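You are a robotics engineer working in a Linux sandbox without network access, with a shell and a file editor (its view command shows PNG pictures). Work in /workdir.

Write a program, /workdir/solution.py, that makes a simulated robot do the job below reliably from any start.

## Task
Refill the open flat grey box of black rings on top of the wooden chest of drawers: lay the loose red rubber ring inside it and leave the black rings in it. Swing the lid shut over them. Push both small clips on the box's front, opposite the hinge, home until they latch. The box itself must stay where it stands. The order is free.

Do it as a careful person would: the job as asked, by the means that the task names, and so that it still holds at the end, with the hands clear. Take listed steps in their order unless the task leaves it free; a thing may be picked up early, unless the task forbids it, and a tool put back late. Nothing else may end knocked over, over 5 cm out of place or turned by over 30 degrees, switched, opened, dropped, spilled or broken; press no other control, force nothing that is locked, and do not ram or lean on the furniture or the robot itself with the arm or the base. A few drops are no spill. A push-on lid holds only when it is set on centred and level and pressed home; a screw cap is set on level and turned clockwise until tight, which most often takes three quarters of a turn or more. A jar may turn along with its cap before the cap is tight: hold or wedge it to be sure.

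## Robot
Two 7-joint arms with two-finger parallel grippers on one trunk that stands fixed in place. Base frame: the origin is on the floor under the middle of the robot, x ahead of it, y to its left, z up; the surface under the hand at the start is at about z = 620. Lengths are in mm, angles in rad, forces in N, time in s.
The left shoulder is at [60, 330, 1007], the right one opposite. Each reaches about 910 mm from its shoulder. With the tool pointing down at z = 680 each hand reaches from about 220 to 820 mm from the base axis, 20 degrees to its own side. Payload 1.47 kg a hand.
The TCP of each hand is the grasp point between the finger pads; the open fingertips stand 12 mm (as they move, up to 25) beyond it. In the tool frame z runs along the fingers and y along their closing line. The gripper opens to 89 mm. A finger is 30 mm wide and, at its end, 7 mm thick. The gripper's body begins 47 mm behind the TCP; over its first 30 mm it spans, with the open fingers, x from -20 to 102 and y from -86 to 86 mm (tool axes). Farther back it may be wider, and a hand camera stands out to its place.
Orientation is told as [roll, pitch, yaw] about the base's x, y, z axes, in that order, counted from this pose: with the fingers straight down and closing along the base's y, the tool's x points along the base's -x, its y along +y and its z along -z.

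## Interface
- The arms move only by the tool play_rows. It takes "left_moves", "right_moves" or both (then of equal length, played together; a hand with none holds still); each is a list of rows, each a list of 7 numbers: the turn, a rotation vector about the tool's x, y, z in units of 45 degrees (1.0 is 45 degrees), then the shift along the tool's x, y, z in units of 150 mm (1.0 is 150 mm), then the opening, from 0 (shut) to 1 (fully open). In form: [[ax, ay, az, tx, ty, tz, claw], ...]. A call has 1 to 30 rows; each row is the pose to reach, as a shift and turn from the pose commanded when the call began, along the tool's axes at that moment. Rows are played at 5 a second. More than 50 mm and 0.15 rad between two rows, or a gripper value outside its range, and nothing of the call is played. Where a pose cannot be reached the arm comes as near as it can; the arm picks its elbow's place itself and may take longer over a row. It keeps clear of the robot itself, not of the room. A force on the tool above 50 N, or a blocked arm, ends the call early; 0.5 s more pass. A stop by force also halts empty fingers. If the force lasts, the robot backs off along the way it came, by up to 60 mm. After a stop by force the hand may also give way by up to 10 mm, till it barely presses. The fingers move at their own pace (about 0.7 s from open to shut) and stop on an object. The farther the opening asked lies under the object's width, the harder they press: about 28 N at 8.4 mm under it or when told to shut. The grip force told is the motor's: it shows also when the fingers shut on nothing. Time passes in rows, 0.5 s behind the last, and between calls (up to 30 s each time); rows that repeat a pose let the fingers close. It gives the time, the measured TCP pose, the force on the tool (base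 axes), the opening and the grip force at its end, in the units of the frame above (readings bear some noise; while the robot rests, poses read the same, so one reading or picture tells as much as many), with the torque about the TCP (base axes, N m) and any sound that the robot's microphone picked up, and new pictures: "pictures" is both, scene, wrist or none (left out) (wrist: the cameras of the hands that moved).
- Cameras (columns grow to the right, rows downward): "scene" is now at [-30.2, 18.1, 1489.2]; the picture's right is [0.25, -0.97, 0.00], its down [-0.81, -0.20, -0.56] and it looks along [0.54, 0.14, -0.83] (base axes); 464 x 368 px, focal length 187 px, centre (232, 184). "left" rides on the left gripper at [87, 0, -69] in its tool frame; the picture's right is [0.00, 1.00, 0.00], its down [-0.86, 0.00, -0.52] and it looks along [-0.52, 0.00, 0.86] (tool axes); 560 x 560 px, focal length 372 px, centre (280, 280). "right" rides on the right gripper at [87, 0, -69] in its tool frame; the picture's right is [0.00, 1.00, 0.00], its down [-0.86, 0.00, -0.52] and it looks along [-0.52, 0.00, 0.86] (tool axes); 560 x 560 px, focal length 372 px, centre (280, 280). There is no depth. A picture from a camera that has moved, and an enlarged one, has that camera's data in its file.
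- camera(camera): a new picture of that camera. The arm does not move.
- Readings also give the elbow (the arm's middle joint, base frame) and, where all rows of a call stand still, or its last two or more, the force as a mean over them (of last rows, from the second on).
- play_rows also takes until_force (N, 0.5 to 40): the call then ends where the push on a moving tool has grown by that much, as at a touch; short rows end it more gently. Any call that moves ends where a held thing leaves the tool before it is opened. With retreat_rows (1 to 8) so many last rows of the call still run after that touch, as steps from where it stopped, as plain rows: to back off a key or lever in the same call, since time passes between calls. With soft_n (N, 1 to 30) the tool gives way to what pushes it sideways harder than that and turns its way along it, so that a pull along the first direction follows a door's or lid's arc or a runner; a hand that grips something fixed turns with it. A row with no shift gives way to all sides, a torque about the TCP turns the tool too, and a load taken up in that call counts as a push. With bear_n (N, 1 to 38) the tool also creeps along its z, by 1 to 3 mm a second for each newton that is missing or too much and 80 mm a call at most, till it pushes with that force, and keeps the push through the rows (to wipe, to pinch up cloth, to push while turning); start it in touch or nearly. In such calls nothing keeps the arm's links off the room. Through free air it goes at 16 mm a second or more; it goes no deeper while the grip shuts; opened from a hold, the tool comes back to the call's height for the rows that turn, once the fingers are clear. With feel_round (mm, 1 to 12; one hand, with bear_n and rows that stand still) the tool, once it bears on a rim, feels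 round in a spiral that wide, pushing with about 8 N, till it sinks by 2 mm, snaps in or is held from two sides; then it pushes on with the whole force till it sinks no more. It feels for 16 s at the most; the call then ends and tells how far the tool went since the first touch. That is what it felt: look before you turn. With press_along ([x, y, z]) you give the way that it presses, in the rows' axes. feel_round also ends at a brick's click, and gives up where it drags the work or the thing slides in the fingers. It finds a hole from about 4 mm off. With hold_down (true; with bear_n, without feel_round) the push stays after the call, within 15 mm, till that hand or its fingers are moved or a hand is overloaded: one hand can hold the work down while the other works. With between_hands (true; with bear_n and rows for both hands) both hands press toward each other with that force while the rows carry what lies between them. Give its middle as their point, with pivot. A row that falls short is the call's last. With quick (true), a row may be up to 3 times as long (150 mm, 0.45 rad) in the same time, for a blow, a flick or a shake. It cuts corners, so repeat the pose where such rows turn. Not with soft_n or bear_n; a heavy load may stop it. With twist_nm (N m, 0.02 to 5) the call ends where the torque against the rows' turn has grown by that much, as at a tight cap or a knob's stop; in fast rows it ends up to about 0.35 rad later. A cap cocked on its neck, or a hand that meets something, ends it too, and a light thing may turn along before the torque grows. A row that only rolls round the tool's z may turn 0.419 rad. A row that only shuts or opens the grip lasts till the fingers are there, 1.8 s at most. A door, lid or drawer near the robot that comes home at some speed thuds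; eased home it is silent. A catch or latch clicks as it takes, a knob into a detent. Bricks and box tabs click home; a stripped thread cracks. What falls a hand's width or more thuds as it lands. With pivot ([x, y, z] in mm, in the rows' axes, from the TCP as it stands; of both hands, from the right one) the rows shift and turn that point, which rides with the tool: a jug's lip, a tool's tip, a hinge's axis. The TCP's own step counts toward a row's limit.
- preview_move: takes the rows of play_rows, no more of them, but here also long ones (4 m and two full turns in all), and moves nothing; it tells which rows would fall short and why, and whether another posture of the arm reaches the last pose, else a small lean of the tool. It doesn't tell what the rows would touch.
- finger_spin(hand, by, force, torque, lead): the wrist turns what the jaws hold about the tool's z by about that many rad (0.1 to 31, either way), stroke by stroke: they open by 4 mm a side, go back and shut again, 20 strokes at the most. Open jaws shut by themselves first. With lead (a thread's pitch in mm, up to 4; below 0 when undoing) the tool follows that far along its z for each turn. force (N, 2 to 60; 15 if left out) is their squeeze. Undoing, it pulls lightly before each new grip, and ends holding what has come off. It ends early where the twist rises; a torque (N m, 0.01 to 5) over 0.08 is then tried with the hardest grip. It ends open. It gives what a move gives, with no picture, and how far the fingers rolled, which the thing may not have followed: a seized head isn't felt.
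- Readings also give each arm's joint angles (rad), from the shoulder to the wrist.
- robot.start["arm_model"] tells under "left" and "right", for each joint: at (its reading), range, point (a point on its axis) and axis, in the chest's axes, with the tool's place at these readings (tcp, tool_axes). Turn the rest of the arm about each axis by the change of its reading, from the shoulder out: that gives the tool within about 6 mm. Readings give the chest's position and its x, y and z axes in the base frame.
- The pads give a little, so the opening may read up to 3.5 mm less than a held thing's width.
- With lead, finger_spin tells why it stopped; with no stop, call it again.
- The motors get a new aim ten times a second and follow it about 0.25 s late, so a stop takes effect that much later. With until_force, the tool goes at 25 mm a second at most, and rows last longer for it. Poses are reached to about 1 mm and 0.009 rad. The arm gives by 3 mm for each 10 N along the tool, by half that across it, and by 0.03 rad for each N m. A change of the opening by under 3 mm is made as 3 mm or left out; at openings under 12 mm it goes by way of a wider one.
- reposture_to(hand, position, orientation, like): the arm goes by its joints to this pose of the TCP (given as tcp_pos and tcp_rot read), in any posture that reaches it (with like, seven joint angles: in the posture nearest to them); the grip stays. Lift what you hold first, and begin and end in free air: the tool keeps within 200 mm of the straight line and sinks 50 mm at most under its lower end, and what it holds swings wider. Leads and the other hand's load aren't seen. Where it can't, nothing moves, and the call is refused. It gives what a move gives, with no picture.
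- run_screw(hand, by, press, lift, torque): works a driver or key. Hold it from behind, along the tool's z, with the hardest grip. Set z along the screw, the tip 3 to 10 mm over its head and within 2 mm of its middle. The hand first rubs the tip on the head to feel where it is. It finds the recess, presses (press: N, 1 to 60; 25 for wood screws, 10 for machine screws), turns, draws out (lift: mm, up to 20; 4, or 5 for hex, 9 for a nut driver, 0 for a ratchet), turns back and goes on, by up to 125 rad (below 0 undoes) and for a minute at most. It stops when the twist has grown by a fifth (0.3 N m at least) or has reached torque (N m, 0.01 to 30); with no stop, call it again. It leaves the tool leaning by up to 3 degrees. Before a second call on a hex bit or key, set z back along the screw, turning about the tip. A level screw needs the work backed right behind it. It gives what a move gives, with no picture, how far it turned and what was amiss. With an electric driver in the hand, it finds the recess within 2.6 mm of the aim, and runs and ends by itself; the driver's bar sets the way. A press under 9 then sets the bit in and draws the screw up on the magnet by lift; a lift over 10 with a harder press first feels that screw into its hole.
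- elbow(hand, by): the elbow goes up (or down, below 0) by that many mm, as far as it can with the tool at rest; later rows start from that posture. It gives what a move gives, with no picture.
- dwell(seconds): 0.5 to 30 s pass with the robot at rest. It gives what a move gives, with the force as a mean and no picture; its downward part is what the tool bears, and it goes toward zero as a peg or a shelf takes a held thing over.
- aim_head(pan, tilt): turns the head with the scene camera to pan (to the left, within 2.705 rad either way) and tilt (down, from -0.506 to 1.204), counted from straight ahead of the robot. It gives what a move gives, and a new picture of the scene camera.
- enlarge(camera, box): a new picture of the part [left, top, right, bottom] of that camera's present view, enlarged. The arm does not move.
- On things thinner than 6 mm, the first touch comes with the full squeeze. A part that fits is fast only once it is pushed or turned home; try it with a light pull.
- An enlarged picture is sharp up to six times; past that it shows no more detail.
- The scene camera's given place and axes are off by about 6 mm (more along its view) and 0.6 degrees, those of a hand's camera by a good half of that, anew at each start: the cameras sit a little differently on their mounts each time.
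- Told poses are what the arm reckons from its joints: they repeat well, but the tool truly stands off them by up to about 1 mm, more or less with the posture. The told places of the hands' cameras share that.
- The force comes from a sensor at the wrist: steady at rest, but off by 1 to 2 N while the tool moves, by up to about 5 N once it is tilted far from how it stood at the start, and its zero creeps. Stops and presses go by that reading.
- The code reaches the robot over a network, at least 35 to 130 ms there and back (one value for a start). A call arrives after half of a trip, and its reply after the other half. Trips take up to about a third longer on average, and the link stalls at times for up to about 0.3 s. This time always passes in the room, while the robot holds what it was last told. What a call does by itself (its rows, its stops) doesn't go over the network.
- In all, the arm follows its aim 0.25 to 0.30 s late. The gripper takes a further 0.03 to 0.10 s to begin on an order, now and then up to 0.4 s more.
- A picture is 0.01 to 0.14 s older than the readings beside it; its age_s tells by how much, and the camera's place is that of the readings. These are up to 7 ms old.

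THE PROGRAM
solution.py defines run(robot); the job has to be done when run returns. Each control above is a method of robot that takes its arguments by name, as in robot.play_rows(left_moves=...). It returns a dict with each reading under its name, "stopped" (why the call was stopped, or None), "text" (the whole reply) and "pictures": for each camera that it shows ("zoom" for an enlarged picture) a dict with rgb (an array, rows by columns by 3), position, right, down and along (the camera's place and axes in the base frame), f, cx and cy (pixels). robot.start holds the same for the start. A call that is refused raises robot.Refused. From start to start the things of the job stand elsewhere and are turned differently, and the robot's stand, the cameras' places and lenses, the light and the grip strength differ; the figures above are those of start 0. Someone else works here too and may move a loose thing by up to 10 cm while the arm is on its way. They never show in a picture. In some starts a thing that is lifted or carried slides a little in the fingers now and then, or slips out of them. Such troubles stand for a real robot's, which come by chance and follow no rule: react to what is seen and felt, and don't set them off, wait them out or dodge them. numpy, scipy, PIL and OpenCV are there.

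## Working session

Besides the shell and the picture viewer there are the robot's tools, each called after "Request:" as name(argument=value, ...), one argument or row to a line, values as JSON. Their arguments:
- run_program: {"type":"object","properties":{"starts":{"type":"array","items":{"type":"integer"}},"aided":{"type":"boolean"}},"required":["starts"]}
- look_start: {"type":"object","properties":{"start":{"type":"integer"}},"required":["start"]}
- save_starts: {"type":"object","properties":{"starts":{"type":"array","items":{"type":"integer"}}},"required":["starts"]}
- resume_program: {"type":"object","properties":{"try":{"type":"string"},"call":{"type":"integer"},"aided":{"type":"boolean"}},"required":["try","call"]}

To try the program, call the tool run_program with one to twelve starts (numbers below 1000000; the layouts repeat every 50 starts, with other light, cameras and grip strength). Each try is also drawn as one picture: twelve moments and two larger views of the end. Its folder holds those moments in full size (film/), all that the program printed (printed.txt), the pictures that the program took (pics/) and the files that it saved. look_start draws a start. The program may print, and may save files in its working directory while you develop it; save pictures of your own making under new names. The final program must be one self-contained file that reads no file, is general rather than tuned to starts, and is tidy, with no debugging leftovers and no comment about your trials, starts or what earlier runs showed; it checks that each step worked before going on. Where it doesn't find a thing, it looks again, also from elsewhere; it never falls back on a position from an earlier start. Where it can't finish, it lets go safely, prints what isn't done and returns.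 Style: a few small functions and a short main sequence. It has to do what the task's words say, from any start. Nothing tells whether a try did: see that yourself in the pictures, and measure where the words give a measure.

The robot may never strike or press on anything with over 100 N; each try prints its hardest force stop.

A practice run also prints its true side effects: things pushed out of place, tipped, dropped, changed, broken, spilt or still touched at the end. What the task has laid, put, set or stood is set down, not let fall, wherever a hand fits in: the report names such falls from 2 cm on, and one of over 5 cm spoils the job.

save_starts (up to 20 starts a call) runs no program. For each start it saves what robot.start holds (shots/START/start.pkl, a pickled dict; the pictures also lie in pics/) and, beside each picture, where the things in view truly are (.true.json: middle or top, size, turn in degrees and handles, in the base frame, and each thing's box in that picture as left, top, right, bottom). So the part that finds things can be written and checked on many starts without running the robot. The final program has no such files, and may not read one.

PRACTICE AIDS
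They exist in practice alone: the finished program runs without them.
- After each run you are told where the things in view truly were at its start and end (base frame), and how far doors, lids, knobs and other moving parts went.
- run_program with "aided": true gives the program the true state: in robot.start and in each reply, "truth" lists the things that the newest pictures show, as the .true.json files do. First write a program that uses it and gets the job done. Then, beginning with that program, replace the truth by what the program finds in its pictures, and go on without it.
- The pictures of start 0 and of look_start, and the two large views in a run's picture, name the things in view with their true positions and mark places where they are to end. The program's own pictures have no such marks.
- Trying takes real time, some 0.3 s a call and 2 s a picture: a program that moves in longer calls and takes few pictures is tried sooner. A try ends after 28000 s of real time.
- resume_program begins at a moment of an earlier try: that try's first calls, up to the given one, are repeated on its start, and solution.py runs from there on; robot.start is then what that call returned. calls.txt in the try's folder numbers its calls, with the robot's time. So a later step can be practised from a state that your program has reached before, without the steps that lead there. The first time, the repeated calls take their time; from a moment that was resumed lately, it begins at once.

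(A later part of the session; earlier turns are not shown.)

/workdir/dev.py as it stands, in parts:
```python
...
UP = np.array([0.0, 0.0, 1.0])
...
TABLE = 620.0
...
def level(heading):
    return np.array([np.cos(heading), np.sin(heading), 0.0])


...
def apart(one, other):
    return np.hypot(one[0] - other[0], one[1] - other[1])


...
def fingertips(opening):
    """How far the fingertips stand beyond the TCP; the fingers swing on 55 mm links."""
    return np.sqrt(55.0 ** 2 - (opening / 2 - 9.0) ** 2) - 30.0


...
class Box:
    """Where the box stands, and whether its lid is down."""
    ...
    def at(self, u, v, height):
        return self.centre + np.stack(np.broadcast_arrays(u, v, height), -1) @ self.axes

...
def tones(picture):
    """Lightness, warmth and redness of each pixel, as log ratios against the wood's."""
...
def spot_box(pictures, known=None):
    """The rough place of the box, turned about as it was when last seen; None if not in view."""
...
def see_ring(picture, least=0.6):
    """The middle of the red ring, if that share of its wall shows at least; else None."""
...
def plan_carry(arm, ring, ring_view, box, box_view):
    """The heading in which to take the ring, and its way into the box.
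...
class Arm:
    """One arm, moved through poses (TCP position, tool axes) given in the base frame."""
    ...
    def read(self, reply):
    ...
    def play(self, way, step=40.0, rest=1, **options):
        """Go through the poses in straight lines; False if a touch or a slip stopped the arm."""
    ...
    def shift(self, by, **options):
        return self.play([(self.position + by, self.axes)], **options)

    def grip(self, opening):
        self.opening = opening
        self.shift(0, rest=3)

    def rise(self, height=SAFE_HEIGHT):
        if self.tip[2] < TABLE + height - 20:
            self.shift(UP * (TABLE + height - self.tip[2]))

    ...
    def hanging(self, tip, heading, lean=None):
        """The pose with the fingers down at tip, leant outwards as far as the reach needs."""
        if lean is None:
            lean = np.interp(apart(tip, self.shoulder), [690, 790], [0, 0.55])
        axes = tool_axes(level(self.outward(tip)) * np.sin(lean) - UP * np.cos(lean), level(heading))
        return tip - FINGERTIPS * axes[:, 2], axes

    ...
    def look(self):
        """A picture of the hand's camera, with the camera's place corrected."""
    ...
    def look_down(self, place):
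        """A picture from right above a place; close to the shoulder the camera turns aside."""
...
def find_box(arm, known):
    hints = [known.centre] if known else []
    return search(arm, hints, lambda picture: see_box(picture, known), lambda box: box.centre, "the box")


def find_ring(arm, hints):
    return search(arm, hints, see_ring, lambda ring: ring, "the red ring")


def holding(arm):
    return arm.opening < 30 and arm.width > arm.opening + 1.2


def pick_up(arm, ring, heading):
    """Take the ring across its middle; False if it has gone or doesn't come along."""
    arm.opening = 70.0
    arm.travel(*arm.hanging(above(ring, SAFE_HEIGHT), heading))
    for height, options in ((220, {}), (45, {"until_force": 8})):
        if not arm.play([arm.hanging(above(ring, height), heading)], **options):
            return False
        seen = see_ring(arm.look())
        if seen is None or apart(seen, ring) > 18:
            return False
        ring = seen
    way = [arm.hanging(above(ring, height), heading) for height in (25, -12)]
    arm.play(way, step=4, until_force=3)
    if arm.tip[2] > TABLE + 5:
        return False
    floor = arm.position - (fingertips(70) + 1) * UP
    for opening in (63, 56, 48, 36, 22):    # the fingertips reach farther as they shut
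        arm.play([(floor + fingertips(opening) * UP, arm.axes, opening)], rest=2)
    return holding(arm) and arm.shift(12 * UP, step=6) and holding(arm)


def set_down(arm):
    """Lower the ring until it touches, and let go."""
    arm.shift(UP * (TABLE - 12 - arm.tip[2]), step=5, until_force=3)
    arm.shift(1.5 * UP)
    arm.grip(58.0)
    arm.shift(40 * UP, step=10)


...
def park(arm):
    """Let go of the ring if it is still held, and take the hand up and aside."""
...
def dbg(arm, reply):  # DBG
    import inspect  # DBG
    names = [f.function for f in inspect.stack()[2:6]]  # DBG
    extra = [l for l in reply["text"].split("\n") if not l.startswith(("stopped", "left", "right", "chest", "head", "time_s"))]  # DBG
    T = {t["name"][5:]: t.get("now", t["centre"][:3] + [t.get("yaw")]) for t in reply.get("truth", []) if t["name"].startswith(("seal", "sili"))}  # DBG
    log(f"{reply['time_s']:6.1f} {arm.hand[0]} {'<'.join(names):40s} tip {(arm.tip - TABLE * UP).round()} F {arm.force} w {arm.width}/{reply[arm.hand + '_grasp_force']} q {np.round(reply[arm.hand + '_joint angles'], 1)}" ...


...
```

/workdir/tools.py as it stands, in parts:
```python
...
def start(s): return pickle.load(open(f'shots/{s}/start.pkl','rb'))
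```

View /workdir/o.png

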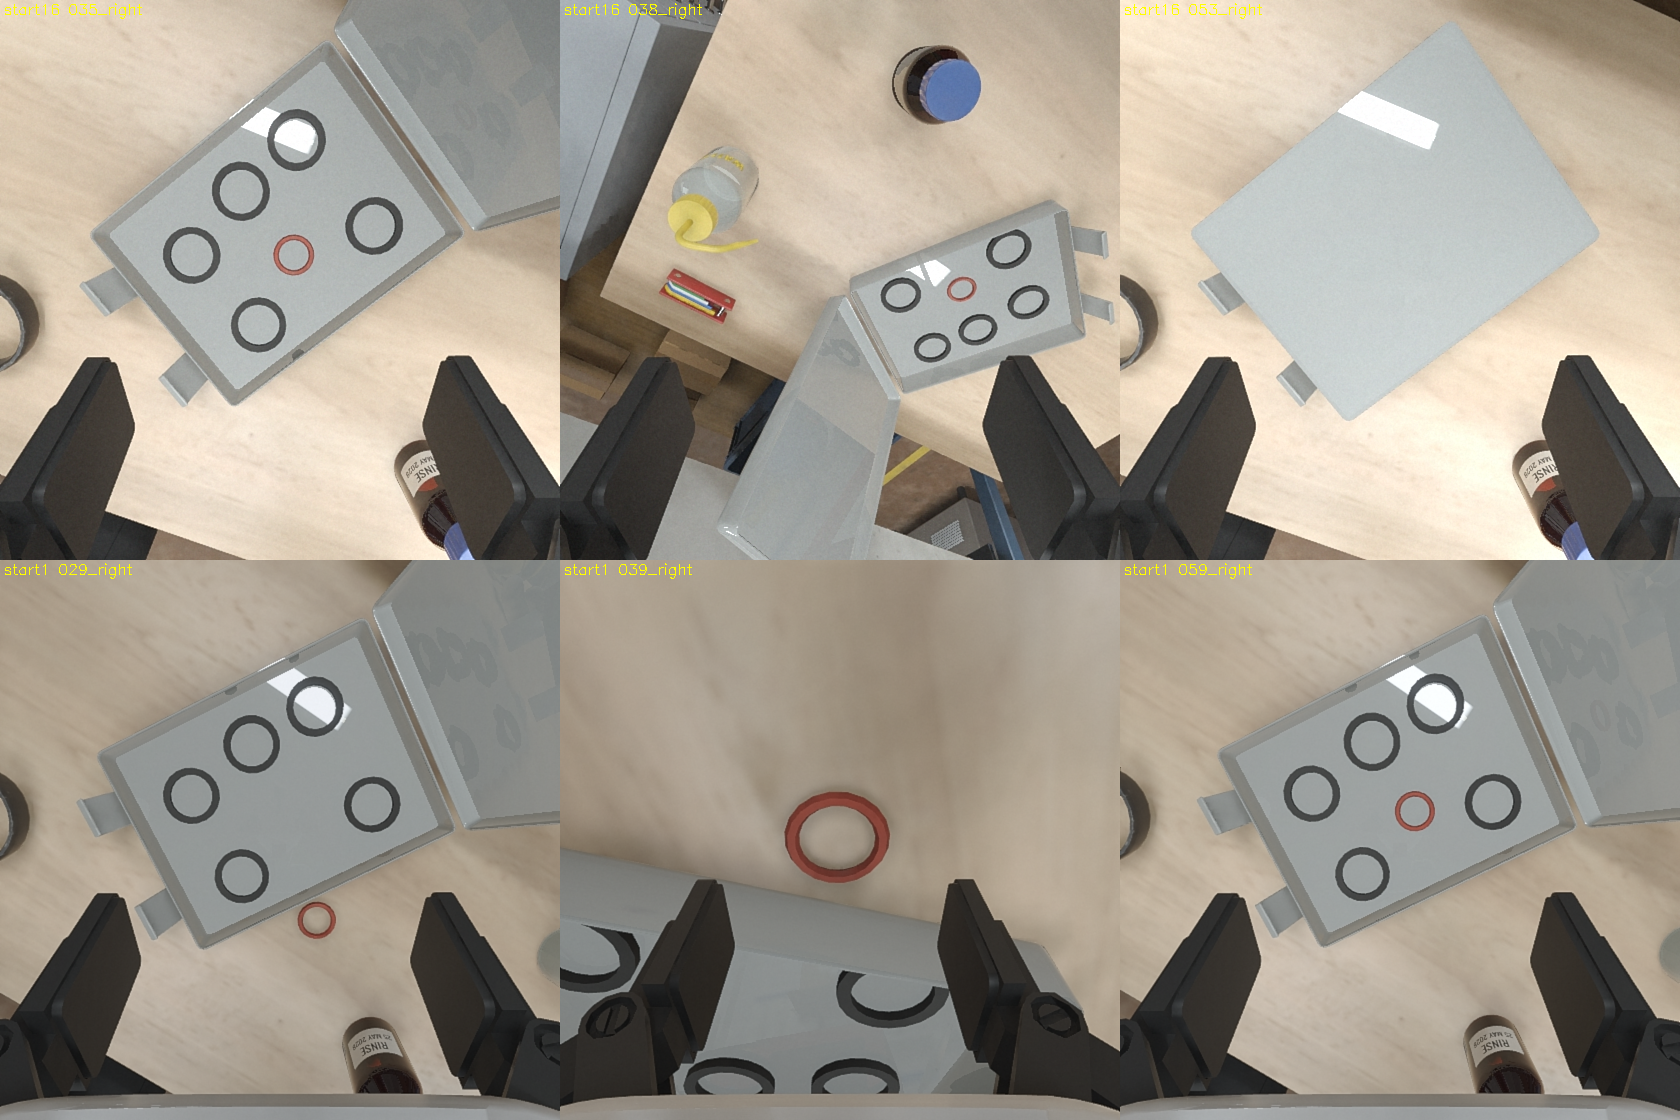

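View /workdir/runs/018_start16/film.png

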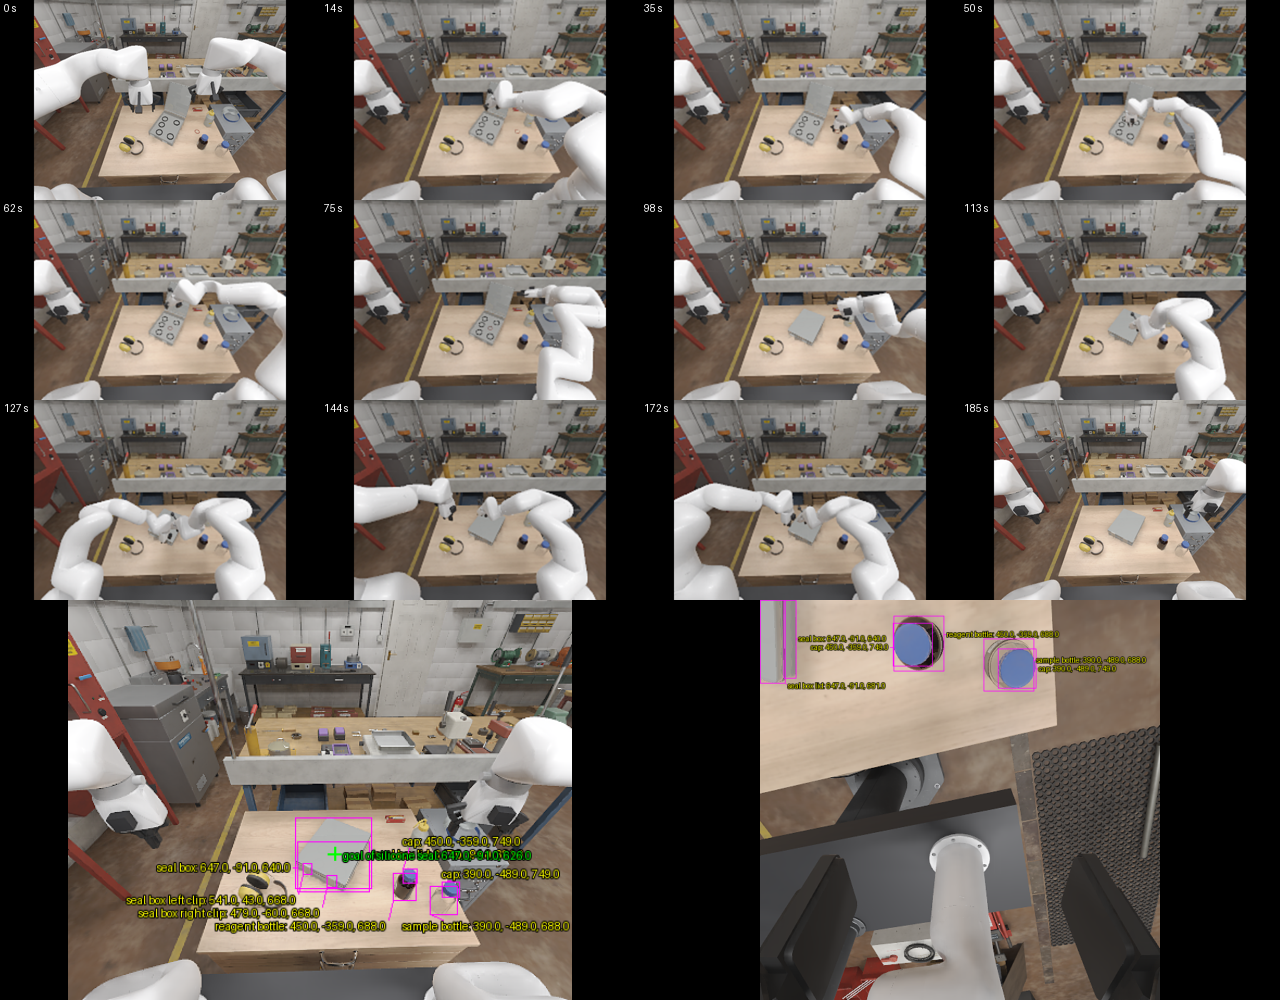

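```bash
cd /workdir && sed -n 26,81p runs/018_start16/calls.txt | tr '\n' ';'; tail -1 runs/018_start5/calls.txt; cat > probe.py <<'EOF'
def run(robot):
    for name in ("scene", "right", "left"):
        r = robot.camera(camera=name)
        print(name, [(t["name"], t["centre"]) for t in r.get("truth", []) if "sili" in t["name"] or "ring" in t["name"] or "stock" in t["name"]])
EOF
cp probe.py solution.py
```

```text
26 62.0 s camera;27 68.5 s play_rows;28 68.6 s camera;29 72.3 s reposture_to;30 75.3 s play_rows;31 80.2 s play_rows;32 86.9 s play_rows;33 92.1 s play_rows;34 94.2 s play_rows;35 95.6 s play_rows;36 98.0 s play_rows;37 100.1 s reposture_to;38 102.6 s play_rows;39 102.7 s camera;40 104.9 s play_rows;41 106.6 s play_rows;42 107.8 s play_rows;43 109.7 s play_rows;44 112.7 s play_rows;45 115.2 s play_rows;46 119.2 s play_rows;47 120.6 s play_rows;48 124.2 s play_rows;49 127.1 s play_rows;50 128.2 s play_rows;51 129.2 s play_rows;52 130.3 s play_rows;53 131.7 s play_rows;54 133.6 s play_rows;55 135.2 s play_rows;56 137.2 s play_rows;57 139.7 s play_rows;58 141.6 s play_rows;59 141.7 s camera;60 144.3 s play_rows;61 145.6 s play_rows;62 147.4 s play_rows;63 150.4 s play_rows;64 152.9 s play_rows;65 154.5 s play_rows;66 156.0 s play_rows;67 159.6 s play_rows;68 162.5 s play_rows;69 163.6 s play_rows;70 164.6 s play_rows;71 165.6 s play_rows;72 166.7 s play_rows;73 168.1 s play_rows;74 170.7 s play_rows;75 172.4 s play_rows;76 174.4 s play_rows;77 176.1 s play_rows;78 177.7 s play_rows;79 177.8 s camera;80 181.3 s play_rows;81 184.5 s play_rows;86 185.6 s play_rows
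```

Request:
resume_program(
  try="018_start16",
  call=39,
  aided=true,
)

```text
start 16: the program ran to its end; ended at 103 s after 3 calls; force stops 0; side effects: none; picture: runs/019_start16/film.png
truly, at the start (base frame, mm): silicone seal middle [589.0, -368.0, 623.0], turned 102.0 degrees; seal box middle [647.0, -92.0, 640.0], turned -121.0 degrees; seal box lid middle [847.0, -211.0, 803.0], turned to 110.0 degrees (shut 0.0, open 110.0); seal box left clip middle [528.0, 48.0, 664.0], turned to 30.0 degrees (shut 0.0, open 80.0); seal box right clip middle [467.0, -55.0, 664.0], turned to 30.0 degrees (shut 0.0, open 80.0); cap middle [450.0, -359.0, 749.0], turned 140.0 degrees
truly, at the end (base frame, mm): seal box middle [647.0, -91.0, 640.0], turned -121.0 degrees; seal box lid middle [647.0, -91.0, 681.0], turned to -0.0 degrees (shut 0.0, open 110.0); seal box left clip middle [529.0, 49.0, 664.0], turned to 30.0 degrees (shut 0.0, open 80.0); seal box right clip middle [468.0, -54.0, 664.0], turned to 30.0 degrees (shut 0.0, open 80.0); cap middle [450.0, -359.0, 749.0], turned 140.0 degrees; reagent bottle middle [450.0, -359.0, 688.0], turned 140.0 degrees; top sheet stock chest drawer middle [541.0, -80.0, 532.0], slid to 0.0 (shut 0.0, open 613.0)
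truly, parts that move: seal box lid turns from 0 (shut) to 110 (open) degrees: 110 at the start, -0 to 110 on the way, -0 at the end; seal box left clip turns from 0 (shut) to 80 (open) degrees: 30 at the start, 30 to 30 on the way, 30 at the end; seal box right clip turns from 0 (shut) to 80 (open) degrees: 30 at the start, 30 to 30 on the way, 30 at the end; top sheet stock chest drawer slides from 0 (shut) to 613 (open) mm: 0 at the start, 0 to 0 on the way, 0 at the end; second sheet stock chest drawer slides from 0 (shut) to 613 (open) mm: 0 at the start, 0 to 0 on the way, 0 at the end; third sheet stock chest drawer slides from 0 (shut) to 613 (open) mm: 0 at the start, 0 to 0 on the way, 0 at the end; counting scale pan slides from -3 (shut) to 14 (open) mm: 0 at the start, 0 to 0 on the way, 0 at the end
scene [('silicone seal', [632.0, -116.0, 626.0]), ('top sheet stock chest drawer', [541.0, -80.0, 532.0])]
right [('silicone seal', [632.0, -116.0, 626.0]), ('top sheet stock chest drawer', [541.0, -80.0, 532.0])]
left [('top sheet stock chest drawer', [541.0, -80.0, 532.0])]
```

Request:
resume_program(
  try="018_start5",
  call=86,
  aided=true,
)

```text
start 5: the program ran to its end; ended at 186 s after 3 calls; force stops 0; side effects: none; picture: runs/020_start5/film.png
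truly, at the start (base frame, mm): silicone seal middle [299.0, -178.0, 623.0], turned 135.0 degrees; seal box middle [647.0, 82.0, 640.0], turned -121.0 degrees; seal box lid middle [847.0, -37.0, 803.0], turned to 110.0 degrees (shut 0.0, open 110.0); seal box left clip middle [528.0, 222.0, 664.0], turned to 30.0 degrees (shut 0.0, open 80.0); seal box right clip middle [467.0, 119.0, 664.0], turned to 30.0 degrees (shut 0.0, open 80.0); cap middle [450.0, -185.0, 749.0], turned 140.0 degrees; cap middle [390.0, -315.0, 749.0], turned 90.0 degrees
truly, at the end (base frame, mm): seal box middle [647.0, 83.0, 640.0], turned -121.0 degrees; seal box lid middle [647.0, 83.0, 681.0], turned to -0.0 degrees (shut 0.0, open 110.0); seal box left clip middle [540.0, 217.0, 668.0], turned to 0.0 degrees (shut 0.0, open 80.0); seal box right clip middle [479.0, 114.0, 668.0], turned to 0.0 degrees (shut 0.0, open 80.0); cap middle [390.0, -315.0, 749.0], turned 90.0 degrees; cap middle [450.0, -185.0, 749.0], turned 140.0 degrees; sample bottle middle [390.0, -315.0, 688.0], turned 90.0 degrees; ear defenders middle [450.0, 385.0, 661.0], turned 160.0 degrees
truly, parts that move: seal box lid turns from 0 (shut) to 110 (open) degrees: 110 at the start, -0 to 110 on the way, -0 at the end; seal box left clip turns from 0 (shut) to 80 (open) degrees: 30 at the start, -0 to 30.1 on the way, 0 at the end; seal box right clip turns from 0 (shut) to 80 (open) degrees: 30 at the start, 0 to 30.1 on the way, 0 at the end; top sheet stock chest drawer slides from 0 (shut) to 613 (open) mm: 0 at the start, 0 to 0 on the way, 0 at the end; second sheet stock chest drawer slides from 0 (shut) to 613 (open) mm: 0 at the start, 0 to 0 on the way, 0 at the end; third sheet stock chest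 drawer slides from 0 (shut) to 613 (open) mm: 0 at the start, 0 to 0 on the way, 0 at the end; battery charger switch turns from 0 (shut) to 90 (open) degrees: 0 at the start, 0 to 0 on the way, 0 at the end
scene [('silicone seal', [634.0, 54.0, 626.0])]
right []
left []
```

```bash
cd /workdir && cat > probe.py <<'EOF'
def run(robot):
    for name in ("scene", "right", "left"):
        r = robot.camera(camera=name)
        print(name, [t["centre"] + [t.get("yaw")] for t in r.get("truth", []) if "sili" in t["name"]], end=" ")
EOF
cp probe.py solution.py; sed -n 59,200p runs/018_start16/dbg.txt | sed 's/ q \[[^]]*\]//; s/  */ /g' | cut -c1-120
```

```text
 fit [647.5 -89.6] -30.69 0.121 dark 0.0
 104.9 l play<shift<grip<run tip [360. 400. 451.] F [ 0.1 0.1 -0.3] w 0.0/20.3 
 106.6 r play<travel<hold_box<latch tip [ 599. -130. 166.] F [-0.2 0.3 -0.2] w 0.0/17.4 
 107.8 r play<hold_box<latch<run tip [ 600. -131. 91.] F [-0.3 0.1 -0.1] w 0.0/17.7 
 109.7 r play<shift<hold_box<latch tip [ 600. -131. 73.] F [-0.3 0.1 0.2] w 0.0/18.7 stopped in row 6 (right hand): the 
 lid top 73.1
 112.7 r play<shift<hold_box<latch tip [ 600. -131. 73.] F [-0.2 -4.4 29.4] w 0.0/18.9 
 115.2 r play<shift<hold_box<latch tip [ 600. -131. 73.] F [ 5.9 -5.4 28.9] w 0.0/19.7 
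 119.2 l play<travel<push_clip<latch tip [423. -26. 220.] F [-0.1 0.1 -0.1] w 0.0/20.5 
 120.6 l play<push_clip<latch<run tip [432. -31. 120.] F [0.1 0.2 0. ] w 0.0/20.2 
 124.2 l play<push_clip<latch<run tip [434. -33. 51.] F [0. 0.5 0.1] w 0.0/20.2 
 127.1 l play<push_clip<latch<run tip [462. -50. 52.] F [-1.3 0.8 0. ] w 0.0/20.6 stopped in row 11 (left hand): the for
 128.2 l play<shift<push_clip<latch tip [463. -50. 52.] F [-4.6 3.2 1.9] w 0.0/20.6 
 129.2 l play<shift<push_clip<latch tip [464. -51. 52.] F [-6.1 5.1 2.9] w 0.0/20.1 
 130.3 l play<shift<push_clip<latch tip [466. -52. 52.] F [-6.4 5.1 3.9] w 0.0/20.4 heard: click
 push True -8.1 -175.2 holder [ 7.9 -1.5 28.6]
 131.7 l play<shift<push_clip<latch tip [438. -35. 52.] F [ 0. 0.3 -0.1] w 0.0/19.9 
 133.6 l play<shift<rise<push_clip tip [438. -36. 220.] F [ 0.5 0.5 -0.2] w 0.0/20.2 
 135.2 r play<shift<latch<run tip [ 601. -131. 82.] F [-0.3 0.4 0. ] w 0.0/17.9 
 137.2 r play<shift<rise<latch tip [ 601. -131. 311.] F [-0.4 0.1 -0.4] w 0.0/18.5 
 139.7 l play<travel<latch<run tip [484. 182. 310.] F [ 0.3 0.5 -0.3] w 0.0/20.2 
 141.6 r play<travel<look_down<search tip [ 609. -105. 309.] F [-0.3 -0.1 -0.3] w 88.8/0.0 
 cam [-1.7 -0.2 4.8] 0.76
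 spot [625. -85.] -31 0.77
 fit [647.6 -89.3] -30.68 0.122 dark 0.0
 clip -60.0 -0.97
 144.3 r play<travel<hold_box<latch tip [661. -27. 165.] F [-0.6 0. -0.3] w 0.0/18.9 
 145.6 r play<hold_box<latch<run tip [661. -28. 92.] F [-0.2 0.2 -0.1] w 0.0/19.8 
 147.4 r play<shift<hold_box<latch tip [661. -28. 73.] F [ 0. 0.1 -0.1] w 0.0/18.9 stopped in row 6 (right hand): the fo
 lid top 73.1
 150.4 r play<shift<hold_box<latch tip [661. -28. 73.] F [-2.2 -3.8 29.2] w 0.0/19.4 
 152.9 r play<shift<hold_box<latch tip [661. -28. 73.] F [ 2. -6.3 30. ] w 0.0/19.2 
 154.5 l play<travel<push_clip<latch tip [485. 77. 220.] F [ 0.5 0.5 -0.1] w 0.0/20.2 
 156.0 l play<push_clip<latch<run tip [493. 72. 121.] F [0.5 0. 0. ] w 0.0/20.1 
 159.6 l play<push_clip<latch<run tip [496. 71. 51.] F [0.2 0.5 0. ] w 0.0/20.4 
 162.5 l play<push_clip<latch<run tip [524. 53. 51.] F [-1.6 1.4 1. ] w 0.0/20.9 stopped in row 11 (left hand): the forc
 163.6 l play<shift<push_clip<latch tip [524. 53. 51.] F [-3. 2.5 1.1] w 0.0/20.3 
 164.6 l play<shift<push_clip<latch tip [525. 53. 52.] F [-6.7 3.9 2.9] w 0.0/20.0 
 165.6 l play<shift<push_clip<latch tip [527. 52. 52.] F [-8. 5.1 5.2] w 0.0/20.6 
 166.7 l play<shift<push_clip<latch tip [528. 51. 52.] F [-9.2 5.9 6.1] w 0.0/19.8 heard: click
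 push True -10.9 -174.5 holder [ 5.6 -3.7 29.1]
 168.1 l play<shift<push_clip<latch tip [501. 67. 51.] F [ 0.2 0.1 -0.3] w 0.0/20.0 
 170.7 l play<shift<rise<push_clip tip [502. 67. 219.] F [ 0.2 0.4 -0.3] w 0.0/20.2 
 172.4 r play<shift<latch<run tip [662. -28. 79.] F [ 0.1 -0.3 -0.6] w 0.0/19.8 
 174.4 r play<shift<rise<latch tip [662. -28. 310.] F [ 0.1 0.2 -0.5] w 0.0/19.2 
 176.1 l play<travel<latch<run tip [484. 183. 310.] F [ 0.1 0.3 -0.1] w 0.0/20.3 
 177.7 r play<travel<look_down<search tip [ 609. -105. 310.] F [-0.1 0. -0.5] w 88.5/0.0 
 cam [-1.6 -0.1 4.9] 0.77
 spot [625. -85.] -31 0.79
 fit [647.5 -89.2] -30.7 0.124 dark 0.0
 clip 60.0 -1.0
 181.3 r play<travel<park<run tip [ 359. -399. 449.] F [ 0.3 -0.1 -0.5] w 88.5/0.0 
 184.5 l play<travel<park<run tip [359. 399. 451.] F [0.3 0.6 0. ] w 0.0/20.3 
```

Request:
resume_program(
  try="018_start16",
  call=59,
  aided=true,
)

```text
start 16: the program ran to its end; ended at 142 s after 3 calls; force stops 0; side effects: none; picture: runs/021_start16/film.png
truly, at the start (base frame, mm): silicone seal middle [589.0, -368.0, 623.0], turned 102.0 degrees; seal box middle [647.0, -92.0, 640.0], turned -121.0 degrees; seal box lid middle [847.0, -211.0, 803.0], turned to 110.0 degrees (shut 0.0, open 110.0); seal box left clip middle [528.0, 48.0, 664.0], turned to 30.0 degrees (shut 0.0, open 80.0); seal box right clip middle [467.0, -55.0, 664.0], turned to 30.0 degrees (shut 0.0, open 80.0); cap middle [450.0, -359.0, 749.0], turned 140.0 degrees
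truly, at the end (base frame, mm): seal box middle [647.0, -91.0, 640.0], turned -121.0 degrees; seal box lid middle [647.0, -91.0, 681.0], turned to -0.0 degrees (shut 0.0, open 110.0); seal box left clip middle [529.0, 49.0, 664.0], turned to 30.1 degrees (shut 0.0, open 80.0); seal box right clip middle [479.0, -60.0, 668.0], turned to 0.0 degrees (shut 0.0, open 80.0); ear defenders middle [450.0, 211.0, 661.0], turned 160.0 degrees; cap middle [450.0, -359.0, 749.0], turned 140.0 degrees; reagent bottle middle [450.0, -359.0, 688.0], turned 140.0 degrees; top sheet stock chest drawer middle [541.0, -80.0, 532.0], slid to 0.0 (shut 0.0, open 613.0)
truly, parts that move: seal box lid turns from 0 (shut) to 110 (open) degrees: 110 at the start, -0 to 110 on the way, -0 at the end; seal box left clip turns from 0 (shut) to 80 (open) degrees: 30 at the start, 30 to 30.1 on the way, 30.1 at the end; seal box right clip turns from 0 (shut) to 80 (open) degrees: 30 at the start, 0 to 30.1 on the way, 0 at the end; top sheet stock chest drawer slides from 0 (shut) to 613 (open) mm: 0 at the start, 0 to 0 on the way, 0 at the end; second sheet stock chest drawer slides from 0 (shut) to 613 (open) mm: 0 at the start, 0 to 0 on the way, 0 at the end; third sheet stock chest drawer slides from 0 (shut) to 613 (open) mm: 0 at the start, 0 to 0 on the way, 0 at the end
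scene [] right [] left []
```

```bash
cd /workdir && python3 - <<'EOF'
s=open('dev.py').read()
s+='''

def peek(robot, tag):
    out = []
    for name in ("scene", "right", "left"):
        r = robot.camera(camera=name)
        out += [t["centre"] + [t.get("yaw")] for t in r.get("truth", []) if "sili" in t["name"]]
    print(tag, out[:1], end=" ")


def run(robot):
    left, right = Arm(robot, "left"), Arm(robot, "right")
    left.opening, right.opening = left.width, right.width
    peek(robot, "before")
    right.shift(30 * UP, step=8)
    left.shift(-35 * level(-0.53), step=12)
    peek(robot, "lifted")
    left.rise(); right.rise()
    right.opening = 89.0
    park(right); park(left)
    peek(robot, "parked")
'''
open('solution.py','w').write(s)
EOF
```

```text
(no output)
```

Request:
resume_program(
  try="018_start16",
  call=51,
  aided=true,
)

```text
start 16: the program ran to its end; ended at 144 s after 15 calls; force stops 0; side effects: none; picture: runs/022_start16/film.png
truly, at the start (base frame, mm): silicone seal middle [589.0, -368.0, 623.0], turned 102.0 degrees; seal box middle [647.0, -92.0, 640.0], turned -121.0 degrees; seal box lid middle [847.0, -211.0, 803.0], turned to 110.0 degrees (shut 0.0, open 110.0); seal box left clip middle [528.0, 48.0, 664.0], turned to 30.0 degrees (shut 0.0, open 80.0); seal box right clip middle [467.0, -55.0, 664.0], turned to 30.0 degrees (shut 0.0, open 80.0); cap middle [450.0, -359.0, 749.0], turned 140.0 degrees
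truly, at the end (base frame, mm): seal box middle [650.0, -92.0, 640.0], turned -121.0 degrees; seal box lid middle [650.0, -92.0, 681.0], turned to -0.0 degrees (shut 0.0, open 110.0); seal box right clip middle [481.0, -62.0, 668.0], turned to 0.0 degrees (shut 0.0, open 80.0); cap middle [390.0, -489.0, 749.0], turned 90.0 degrees; cap middle [450.0, -359.0, 749.0], turned 140.0 degrees; sample bottle middle [390.0, -489.0, 688.0], turned 90.0 degrees; reagent bottle middle [450.0, -359.0, 688.0], turned 140.0 degrees
truly, parts that move: seal box lid turns from 0 (shut) to 110 (open) degrees: 110 at the start, -0 to 110 on the way, -0 at the end; seal box left clip turns from 0 (shut) to 80 (open) degrees: 30 at the start, 30 to 30.1 on the way, 30.1 at the end; seal box right clip turns from 0 (shut) to 80 (open) degrees: 30 at the start, 0 to 30.1 on the way, 0 at the end; top sheet stock chest drawer slides from 0 (shut) to 613 (open) mm: 0 at the start, 0 to 0 on the way, 0 at the end; second sheet stock chest drawer slides from 0 (shut) to 613 (open) mm: 0 at the start, 0 to 0 on the way, 0 at the end; third sheet stock chest drawer slides from 0 (shut) to 613 (open) mm: 0 at the start, 0 to 0 on the way, 0 at the end
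before [] lifted [] parked []
```

Request:
resume_program(
  try="018_start16",
  call=59,
  aided=true,
)

```text
start 16: the program ran to its end; ended at 151 s after 13 calls; force stops 0; side effects: none; picture: runs/023_start16/film.png
truly, at the start (base frame, mm): silicone seal middle [589.0, -368.0, 623.0], turned 102.0 degrees; seal box middle [647.0, -92.0, 640.0], turned -121.0 degrees; seal box lid middle [847.0, -211.0, 803.0], turned to 110.0 degrees (shut 0.0, open 110.0); seal box left clip middle [528.0, 48.0, 664.0], turned to 30.0 degrees (shut 0.0, open 80.0); seal box right clip middle [467.0, -55.0, 664.0], turned to 30.0 degrees (shut 0.0, open 80.0); cap middle [450.0, -359.0, 749.0], turned 140.0 degrees
truly, at the end (base frame, mm): seal box middle [647.0, -91.0, 640.0], turned -121.0 degrees; seal box lid middle [647.0, -91.0, 681.0], turned to -0.0 degrees (shut 0.0, open 110.0); seal box right clip middle [479.0, -60.0, 668.0], turned to 0.0 degrees (shut 0.0, open 80.0); cap middle [390.0, -489.0, 749.0], turned 90.0 degrees; cap middle [450.0, -359.0, 749.0], turned 140.0 degrees; sample bottle middle [390.0, -489.0, 688.0], turned 90.0 degrees; reagent bottle middle [450.0, -359.0, 688.0], turned 140.0 degrees
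truly, parts that move: seal box lid turns from 0 (shut) to 110 (open) degrees: 110 at the start, -0 to 110 on the way, -0 at the end; seal box left clip turns from 0 (shut) to 80 (open) degrees: 30 at the start, 30 to 30.1 on the way, 30.1 at the end; seal box right clip turns from 0 (shut) to 80 (open) degrees: 30 at the start, 0 to 30 on the way, 0 at the end; top sheet stock chest drawer slides from 0 (shut) to 613 (open) mm: 0 at the start, 0 to 0 on the way, 0 at the end
before [] lifted [] parked []
```

```bash
cd /workdir && python3 - <<'EOF'
s=open('dev.py').read()
s+='''

def peek(robot, tag):
    out = []
    for name in ("scene", "right"):
        r = robot.camera(camera=name)
        out += [t["centre"] + [t.get("yaw")] for t in r.get("truth", []) if "sili" in t["name"]]
    print(tag, out[:1], end=" ")
    return out


def run(robot):
    left, right = Arm(robot, "left"), Arm(robot, "right")
    left.opening, right.opening = left.width, right.width
    box = Box(647, -91, -0.535)
    left.shift(-35 * level(-0.53), step=12)
    right.shift(30 * UP, step=8)
    left.rise(); right.rise()
    park(left)
    for u, v in ((0, 0), (100, 70), (100, -70), (-100, -70), (-100, 70), (0, 0)):
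        right.look_down(box.at(u, v, 0))
        peek(robot, (u, v))
'''
open('solution.py','w').write(s)
EOF
```

```text
(no output)
```

Request:
resume_program(
  try="018_start16",
  call=45,
  aided=true,
)

```text
start 16: the program ran to its end; ended at 135 s after 28 calls; force stops 0; side effects: none; picture: runs/024_start16/film.png
truly, at the start (base frame, mm): silicone seal middle [589.0, -368.0, 623.0], turned 102.0 degrees; seal box middle [647.0, -92.0, 640.0], turned -121.0 degrees; seal box lid middle [847.0, -211.0, 803.0], turned to 110.0 degrees (shut 0.0, open 110.0); seal box left clip middle [528.0, 48.0, 664.0], turned to 30.0 degrees (shut 0.0, open 80.0); seal box right clip middle [467.0, -55.0, 664.0], turned to 30.0 degrees (shut 0.0, open 80.0); cap middle [450.0, -359.0, 749.0], turned 140.0 degrees
truly, at the end (base frame, mm): seal box middle [637.0, -89.0, 640.0], turned -122.0 degrees; seal box lid middle [637.0, -89.0, 681.0], turned to -0.0 degrees (shut 0.0, open 110.0); seal box left clip middle [521.0, 52.0, 664.0], turned to 30.1 degrees (shut 0.0, open 80.0); seal box right clip middle [458.0, -50.0, 664.0], turned to 30.1 degrees (shut 0.0, open 80.0); cap middle [450.0, -359.0, 749.0], turned 140.0 degrees; reagent bottle middle [450.0, -359.0, 688.0], turned 140.0 degrees; top sheet stock chest drawer middle [541.0, -80.0, 532.0], slid to 0.0 (shut 0.0, open 613.0)
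truly, parts that move: seal box lid turns from 0 (shut) to 110 (open) degrees: 110 at the start, -0 to 110 on the way, -0 at the end; seal box left clip turns from 0 (shut) to 80 (open) degrees: 30 at the start, 30 to 30.1 on the way, 30.1 at the end; seal box right clip turns from 0 (shut) to 80 (open) degrees: 30 at the start, 30 to 30.1 on the way, 30.1 at the end; top sheet stock chest drawer slides from 0 (shut) to 613 (open) mm: 0 at the start, 0 to 0 on the way, 0 at the end; second sheet stock chest drawer slides from 0 (shut) to 613 (open) mm: 0 at the start, 0 to 0 on the way, 0 at the end; third sheet stock chest drawer slides from 0 (shut) to 613 (open) mm: 0 at the start, 0 to 0 on the way, 0 at the end
(0, 0) [] (100, 70) [] (100, -70) [] (-100, -70) [] (-100, 70) [] (0, 0) []
```

Request:
resume_program(
  try="018_start16",
  call=59,
  aided=true,
)

```text
start 16: the program ran to its end; ended at 160 s after 27 calls; force stops 0; side effects: none; picture: runs/025_start16/film.png
truly, at the start (base frame, mm): silicone seal middle [589.0, -368.0, 623.0], turned 102.0 degrees; seal box middle [647.0, -92.0, 640.0], turned -121.0 degrees; seal box lid middle [847.0, -211.0, 803.0], turned to 110.0 degrees (shut 0.0, open 110.0); seal box left clip middle [528.0, 48.0, 664.0], turned to 30.0 degrees (shut 0.0, open 80.0); seal box right clip middle [467.0, -55.0, 664.0], turned to 30.0 degrees (shut 0.0, open 80.0); cap middle [450.0, -359.0, 749.0], turned 140.0 degrees
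truly, at the end (base frame, mm): seal box middle [647.0, -91.0, 640.0], turned -121.0 degrees; seal box lid middle [647.0, -91.0, 681.0], turned to -0.0 degrees (shut 0.0, open 110.0); seal box left clip middle [529.0, 49.0, 664.0], turned to 30.1 degrees (shut 0.0, open 80.0); seal box right clip middle [479.0, -60.0, 668.0], turned to 0.0 degrees (shut 0.0, open 80.0); cap middle [450.0, -359.0, 749.0], turned 140.0 degrees; reagent bottle middle [450.0, -359.0, 688.0], turned 140.0 degrees; top sheet stock chest drawer middle [541.0, -80.0, 532.0], slid to 0.0 (shut 0.0, open 613.0)
truly, parts that move: seal box lid turns from 0 (shut) to 110 (open) degrees: 110 at the start, -0 to 110 on the way, -0 at the end; seal box left clip turns from 0 (shut) to 80 (open) degrees: 30 at the start, 30 to 30.1 on the way, 30.1 at the end; seal box right clip turns from 0 (shut) to 80 (open) degrees: 30 at the start, 0 to 30 on the way, 0 at the end; top sheet stock chest drawer slides from 0 (shut) to 613 (open) mm: 0 at the start, 0 to 0 on the way, 0 at the end
(0, 0) [] (100, 70) [] (100, -70) [] (-100, -70) [] (-100, 70) [] (0, 0) []
```

```bash
cd /workdir && python3 - <<'EOF'
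s=open('dev.py').read()
s+='''

def peek(robot, tag):
    out = []
    for name in ("scene", "left", "right"):
        r = robot.camera(camera=name)
        out += [[name] + t["centre"] + t["size"] for t in r.get("truth", []) if "sili" in t["name"]]
    print(tag, out[:3], end=" ")
    return out


def run(robot):
    left, right = Arm(robot, "left"), Arm(robot, "right")
    right.opening = right.width
    box = Box(647, -91, -0.535)
    peek(robot, "first")
    for u, v in ((-60, 170), (40, 200)):
        left.look_down(box.at(u, v, 0))
        peek(robot, (u, v))
    robot.dwell(seconds=10)
    peek(robot, "later")
'''
open('solution.py','w').write(s)
EOF
```

```text
(no output)
```

Request:
resume_program(
  try="018_start16",
  call=43,
  aided=true,
)

```text
start 16: the program ran to its end; ended at 127 s after 17 calls; force stops 0; side effects: seal box lid is still touched; picture: runs/026_start16/film.png
truly, at the start (base frame, mm): silicone seal middle [589.0, -368.0, 623.0], turned 102.0 degrees; seal box middle [647.0, -92.0, 640.0], turned -121.0 degrees; seal box lid middle [847.0, -211.0, 803.0], turned to 110.0 degrees (shut 0.0, open 110.0); seal box left clip middle [528.0, 48.0, 664.0], turned to 30.0 degrees (shut 0.0, open 80.0); seal box right clip middle [467.0, -55.0, 664.0], turned to 30.0 degrees (shut 0.0, open 80.0); cap middle [450.0, -359.0, 749.0], turned 140.0 degrees
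truly, at the end (base frame, mm): seal box middle [647.0, -91.0, 640.0], turned -121.0 degrees; seal box lid middle [647.0, -91.0, 681.0], turned to -0.0 degrees (shut 0.0, open 110.0); seal box left clip middle [529.0, 49.0, 664.0], turned to 30.1 degrees (shut 0.0, open 80.0); top sheet stock chest drawer middle [541.0, -80.0, 532.0], slid to 0.0 (shut 0.0, open 613.0); cap middle [450.0, -359.0, 749.0], turned 140.0 degrees; reagent bottle middle [450.0, -359.0, 688.0], turned 140.0 degrees; second sheet stock chest drawer middle [541.0, -80.0, 431.0], slid to 0.0 (shut 0.0, open 613.0); wash bottle middle [670.0, -480.0, 725.0], turned -70.0 degrees; third sheet stock chest drawer middle [541.0, -80.0, 330.0], slid to 0.0 (shut 0.0, open 613.0); ear defenders middle [450.0, 211.0, 661.0], turned 160.0 degrees; cap middle [390.0, -489.0, 749.0], turned 90.0 degrees; sample bottle middle [390.0, -489.0, 688.0], turned 90.0 degrees
truly, parts that move: seal box lid turns from 0 (shut) to 110 (open) degrees: 110 at the start, -0 to 110 on the way, -0 at the end; seal box left clip turns from 0 (shut) to 80 (open) degrees: 30 at the start, 30 to 30.1 on the way, 30.1 at the end; seal box right clip turns from 0 (shut) to 80 (open) degrees: 30 at the start, 30 to 30.1 on the way, 30.1 at the end; top sheet stock chest drawer slides from 0 (shut) to 613 (open) mm: 0 at the start, 0 to 0 on the way, 0 at the end; second sheet stock chest drawer slides from 0 (shut) to 613 (open) mm: 0 at the start, 0 to 0 on the way, 0 at the end; third sheet stock chest drawer slides from 0 (shut) to 613 (open) mm: 0 at the start, 0 to 0 on the way, 0 at the end; bearing packer lid turns from 0 (shut) to 100 (open) degrees: -0 at the start, -0 to -0 on the way, -0 at the end
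first [] (-60, 170) [] (40, 200) [] later []
```

Request:
resume_program(
  try="018_start16",
  call=45,
  aided=true,
)

```text
start 16: the program ran to its end; ended at 133 s after 17 calls; force stops 0; side effects: seal box lid is still touched; picture: runs/027_start16/film.png
truly, at the start (base frame, mm): silicone seal middle [589.0, -368.0, 623.0], turned 102.0 degrees; seal box middle [647.0, -92.0, 640.0], turned -121.0 degrees; seal box lid middle [847.0, -211.0, 803.0], turned to 110.0 degrees (shut 0.0, open 110.0); seal box left clip middle [528.0, 48.0, 664.0], turned to 30.0 degrees (shut 0.0, open 80.0); seal box right clip middle [467.0, -55.0, 664.0], turned to 30.0 degrees (shut 0.0, open 80.0); cap middle [450.0, -359.0, 749.0], turned 140.0 degrees
truly, at the end (base frame, mm): seal box middle [647.0, -91.0, 640.0], turned -121.0 degrees; seal box lid middle [647.0, -91.0, 681.0], turned to -0.0 degrees (shut 0.0, open 110.0); seal box left clip middle [529.0, 49.0, 664.0], turned to 30.1 degrees (shut 0.0, open 80.0); top sheet stock chest drawer middle [541.0, -80.0, 532.0], slid to 0.0 (shut 0.0, open 613.0); cap middle [450.0, -359.0, 749.0], turned 140.0 degrees; reagent bottle middle [450.0, -359.0, 688.0], turned 140.0 degrees; second sheet stock chest drawer middle [541.0, -80.0, 431.0], slid to 0.0 (shut 0.0, open 613.0); wash bottle middle [670.0, -480.0, 725.0], turned -70.0 degrees; third sheet stock chest drawer middle [541.0, -80.0, 330.0], slid to 0.0 (shut 0.0, open 613.0); ear defenders middle [450.0, 211.0, 661.0], turned 160.0 degrees; cap middle [390.0, -489.0, 749.0], turned 90.0 degrees; sample bottle middle [390.0, -489.0, 688.0], turned 90.0 degrees
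truly, parts that move: seal box lid turns from 0 (shut) to 110 (open) degrees: 110 at the start, -0 to 110 on the way, -0 at the end; seal box left clip turns from 0 (shut) to 80 (open) degrees: 30 at the start, 30 to 30.1 on the way, 30.1 at the end; seal box right clip turns from 0 (shut) to 80 (open) degrees: 30 at the start, 30 to 30.1 on the way, 30.1 at the end; top sheet stock chest drawer slides from 0 (shut) to 613 (open) mm: 0 at the start, 0 to 0 on the way, 0 at the end; second sheet stock chest drawer slides from 0 (shut) to 613 (open) mm: 0 at the start, 0 to 0 on the way, 0 at the end; third sheet stock chest drawer slides from 0 (shut) to 613 (open) mm: 0 at the start, 0 to 0 on the way, 0 at the end; bearing packer lid turns from 0 (shut) to 100 (open) degrees: -0 at the start, -0 to -0 on the way, -0 at the end
first [] (-60, 170) [] (40, 200) [] later []
```

```bash
cd /workdir && grep -h "passed its limit" runs/018_start14/dbg.txt | sed 's/ q \[[^]]*\]//; s/  */ /g' | cut -c1-120; python3 - <<'EOF'
s=open('dev.py').read()
def rep(a,b):
    global s
    assert s.count(a)==1,a
    s=s.replace(a,b)
rep('''    floor = arm.position - (fingertips(70) + 1) * UP
    for opening in (63, 56, 48, 36, 22):    # the fingertips reach farther as they shut
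        arm.play([(floor + fingertips(opening) * UP, arm.axes, opening)], rest=2)
''','''    floor = arm.position - (fingertips(70) - 0.3) * UP
    for opening in (42.0, 22.0):    # the fingertips reach farther as they shut, so the hand makes way first
        arm.play([(floor + fingertips(opening) * UP, arm.axes)], rest=2)
        arm.grip(opening)
''')
rep('''tip {(arm.tip - TABLE * UP).round()}''','''tip {(arm.tip - TABLE * UP).round(1)}''')
open('dev.py','w').write(s)
s+='''

def run(robot):
    left, right = Arm(robot, "left"), Arm(robot, "right")
    pictures = [robot.start["pictures"][name] for name in ("right", "left", "scene")]
    hints = [r for r in (see_ring(p, 0.5) for p in pictures) if r is not None and apart(r, right.shoulder) < 780]
    park(left)
    box, bv = find_box(right, spot_box(pictures))
    out = []
    for k in range(7):
        ring, rv = find_ring(right, hints)
        heading, way = plan_carry(right, ring, rv, box, bv)
        ok = pick_up(right, ring, heading)
        if ok:
            p = right.look(); red = tones(p)[2] > 0.3; red[:300] = 0; red[:, :230] = 0; red[:, 330:] = 0
            row = np.nonzero(red)[0].mean() if red.any() else -1
            w = [right.hanging(q, heading) for q in way[:6]]
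            stay = right.play(w + w[::-1], step=25)
            out.append((round(right.width, 1), round(row), stay))
        else:
            out.append("miss")
        if holding(right):
            set_down(right)
        hints = [right.tip, ring]
    print(out)
    park(right)
'''
open('solution.py','w').write(s)
EOF
```

```text
 39.3 r play<pick_up<refill<run tip [ 291. -266. -1.] F [ 0.1 -0.4 0.3] w 48.4/0.0 stopped in row 3 (right hand): the fo
```

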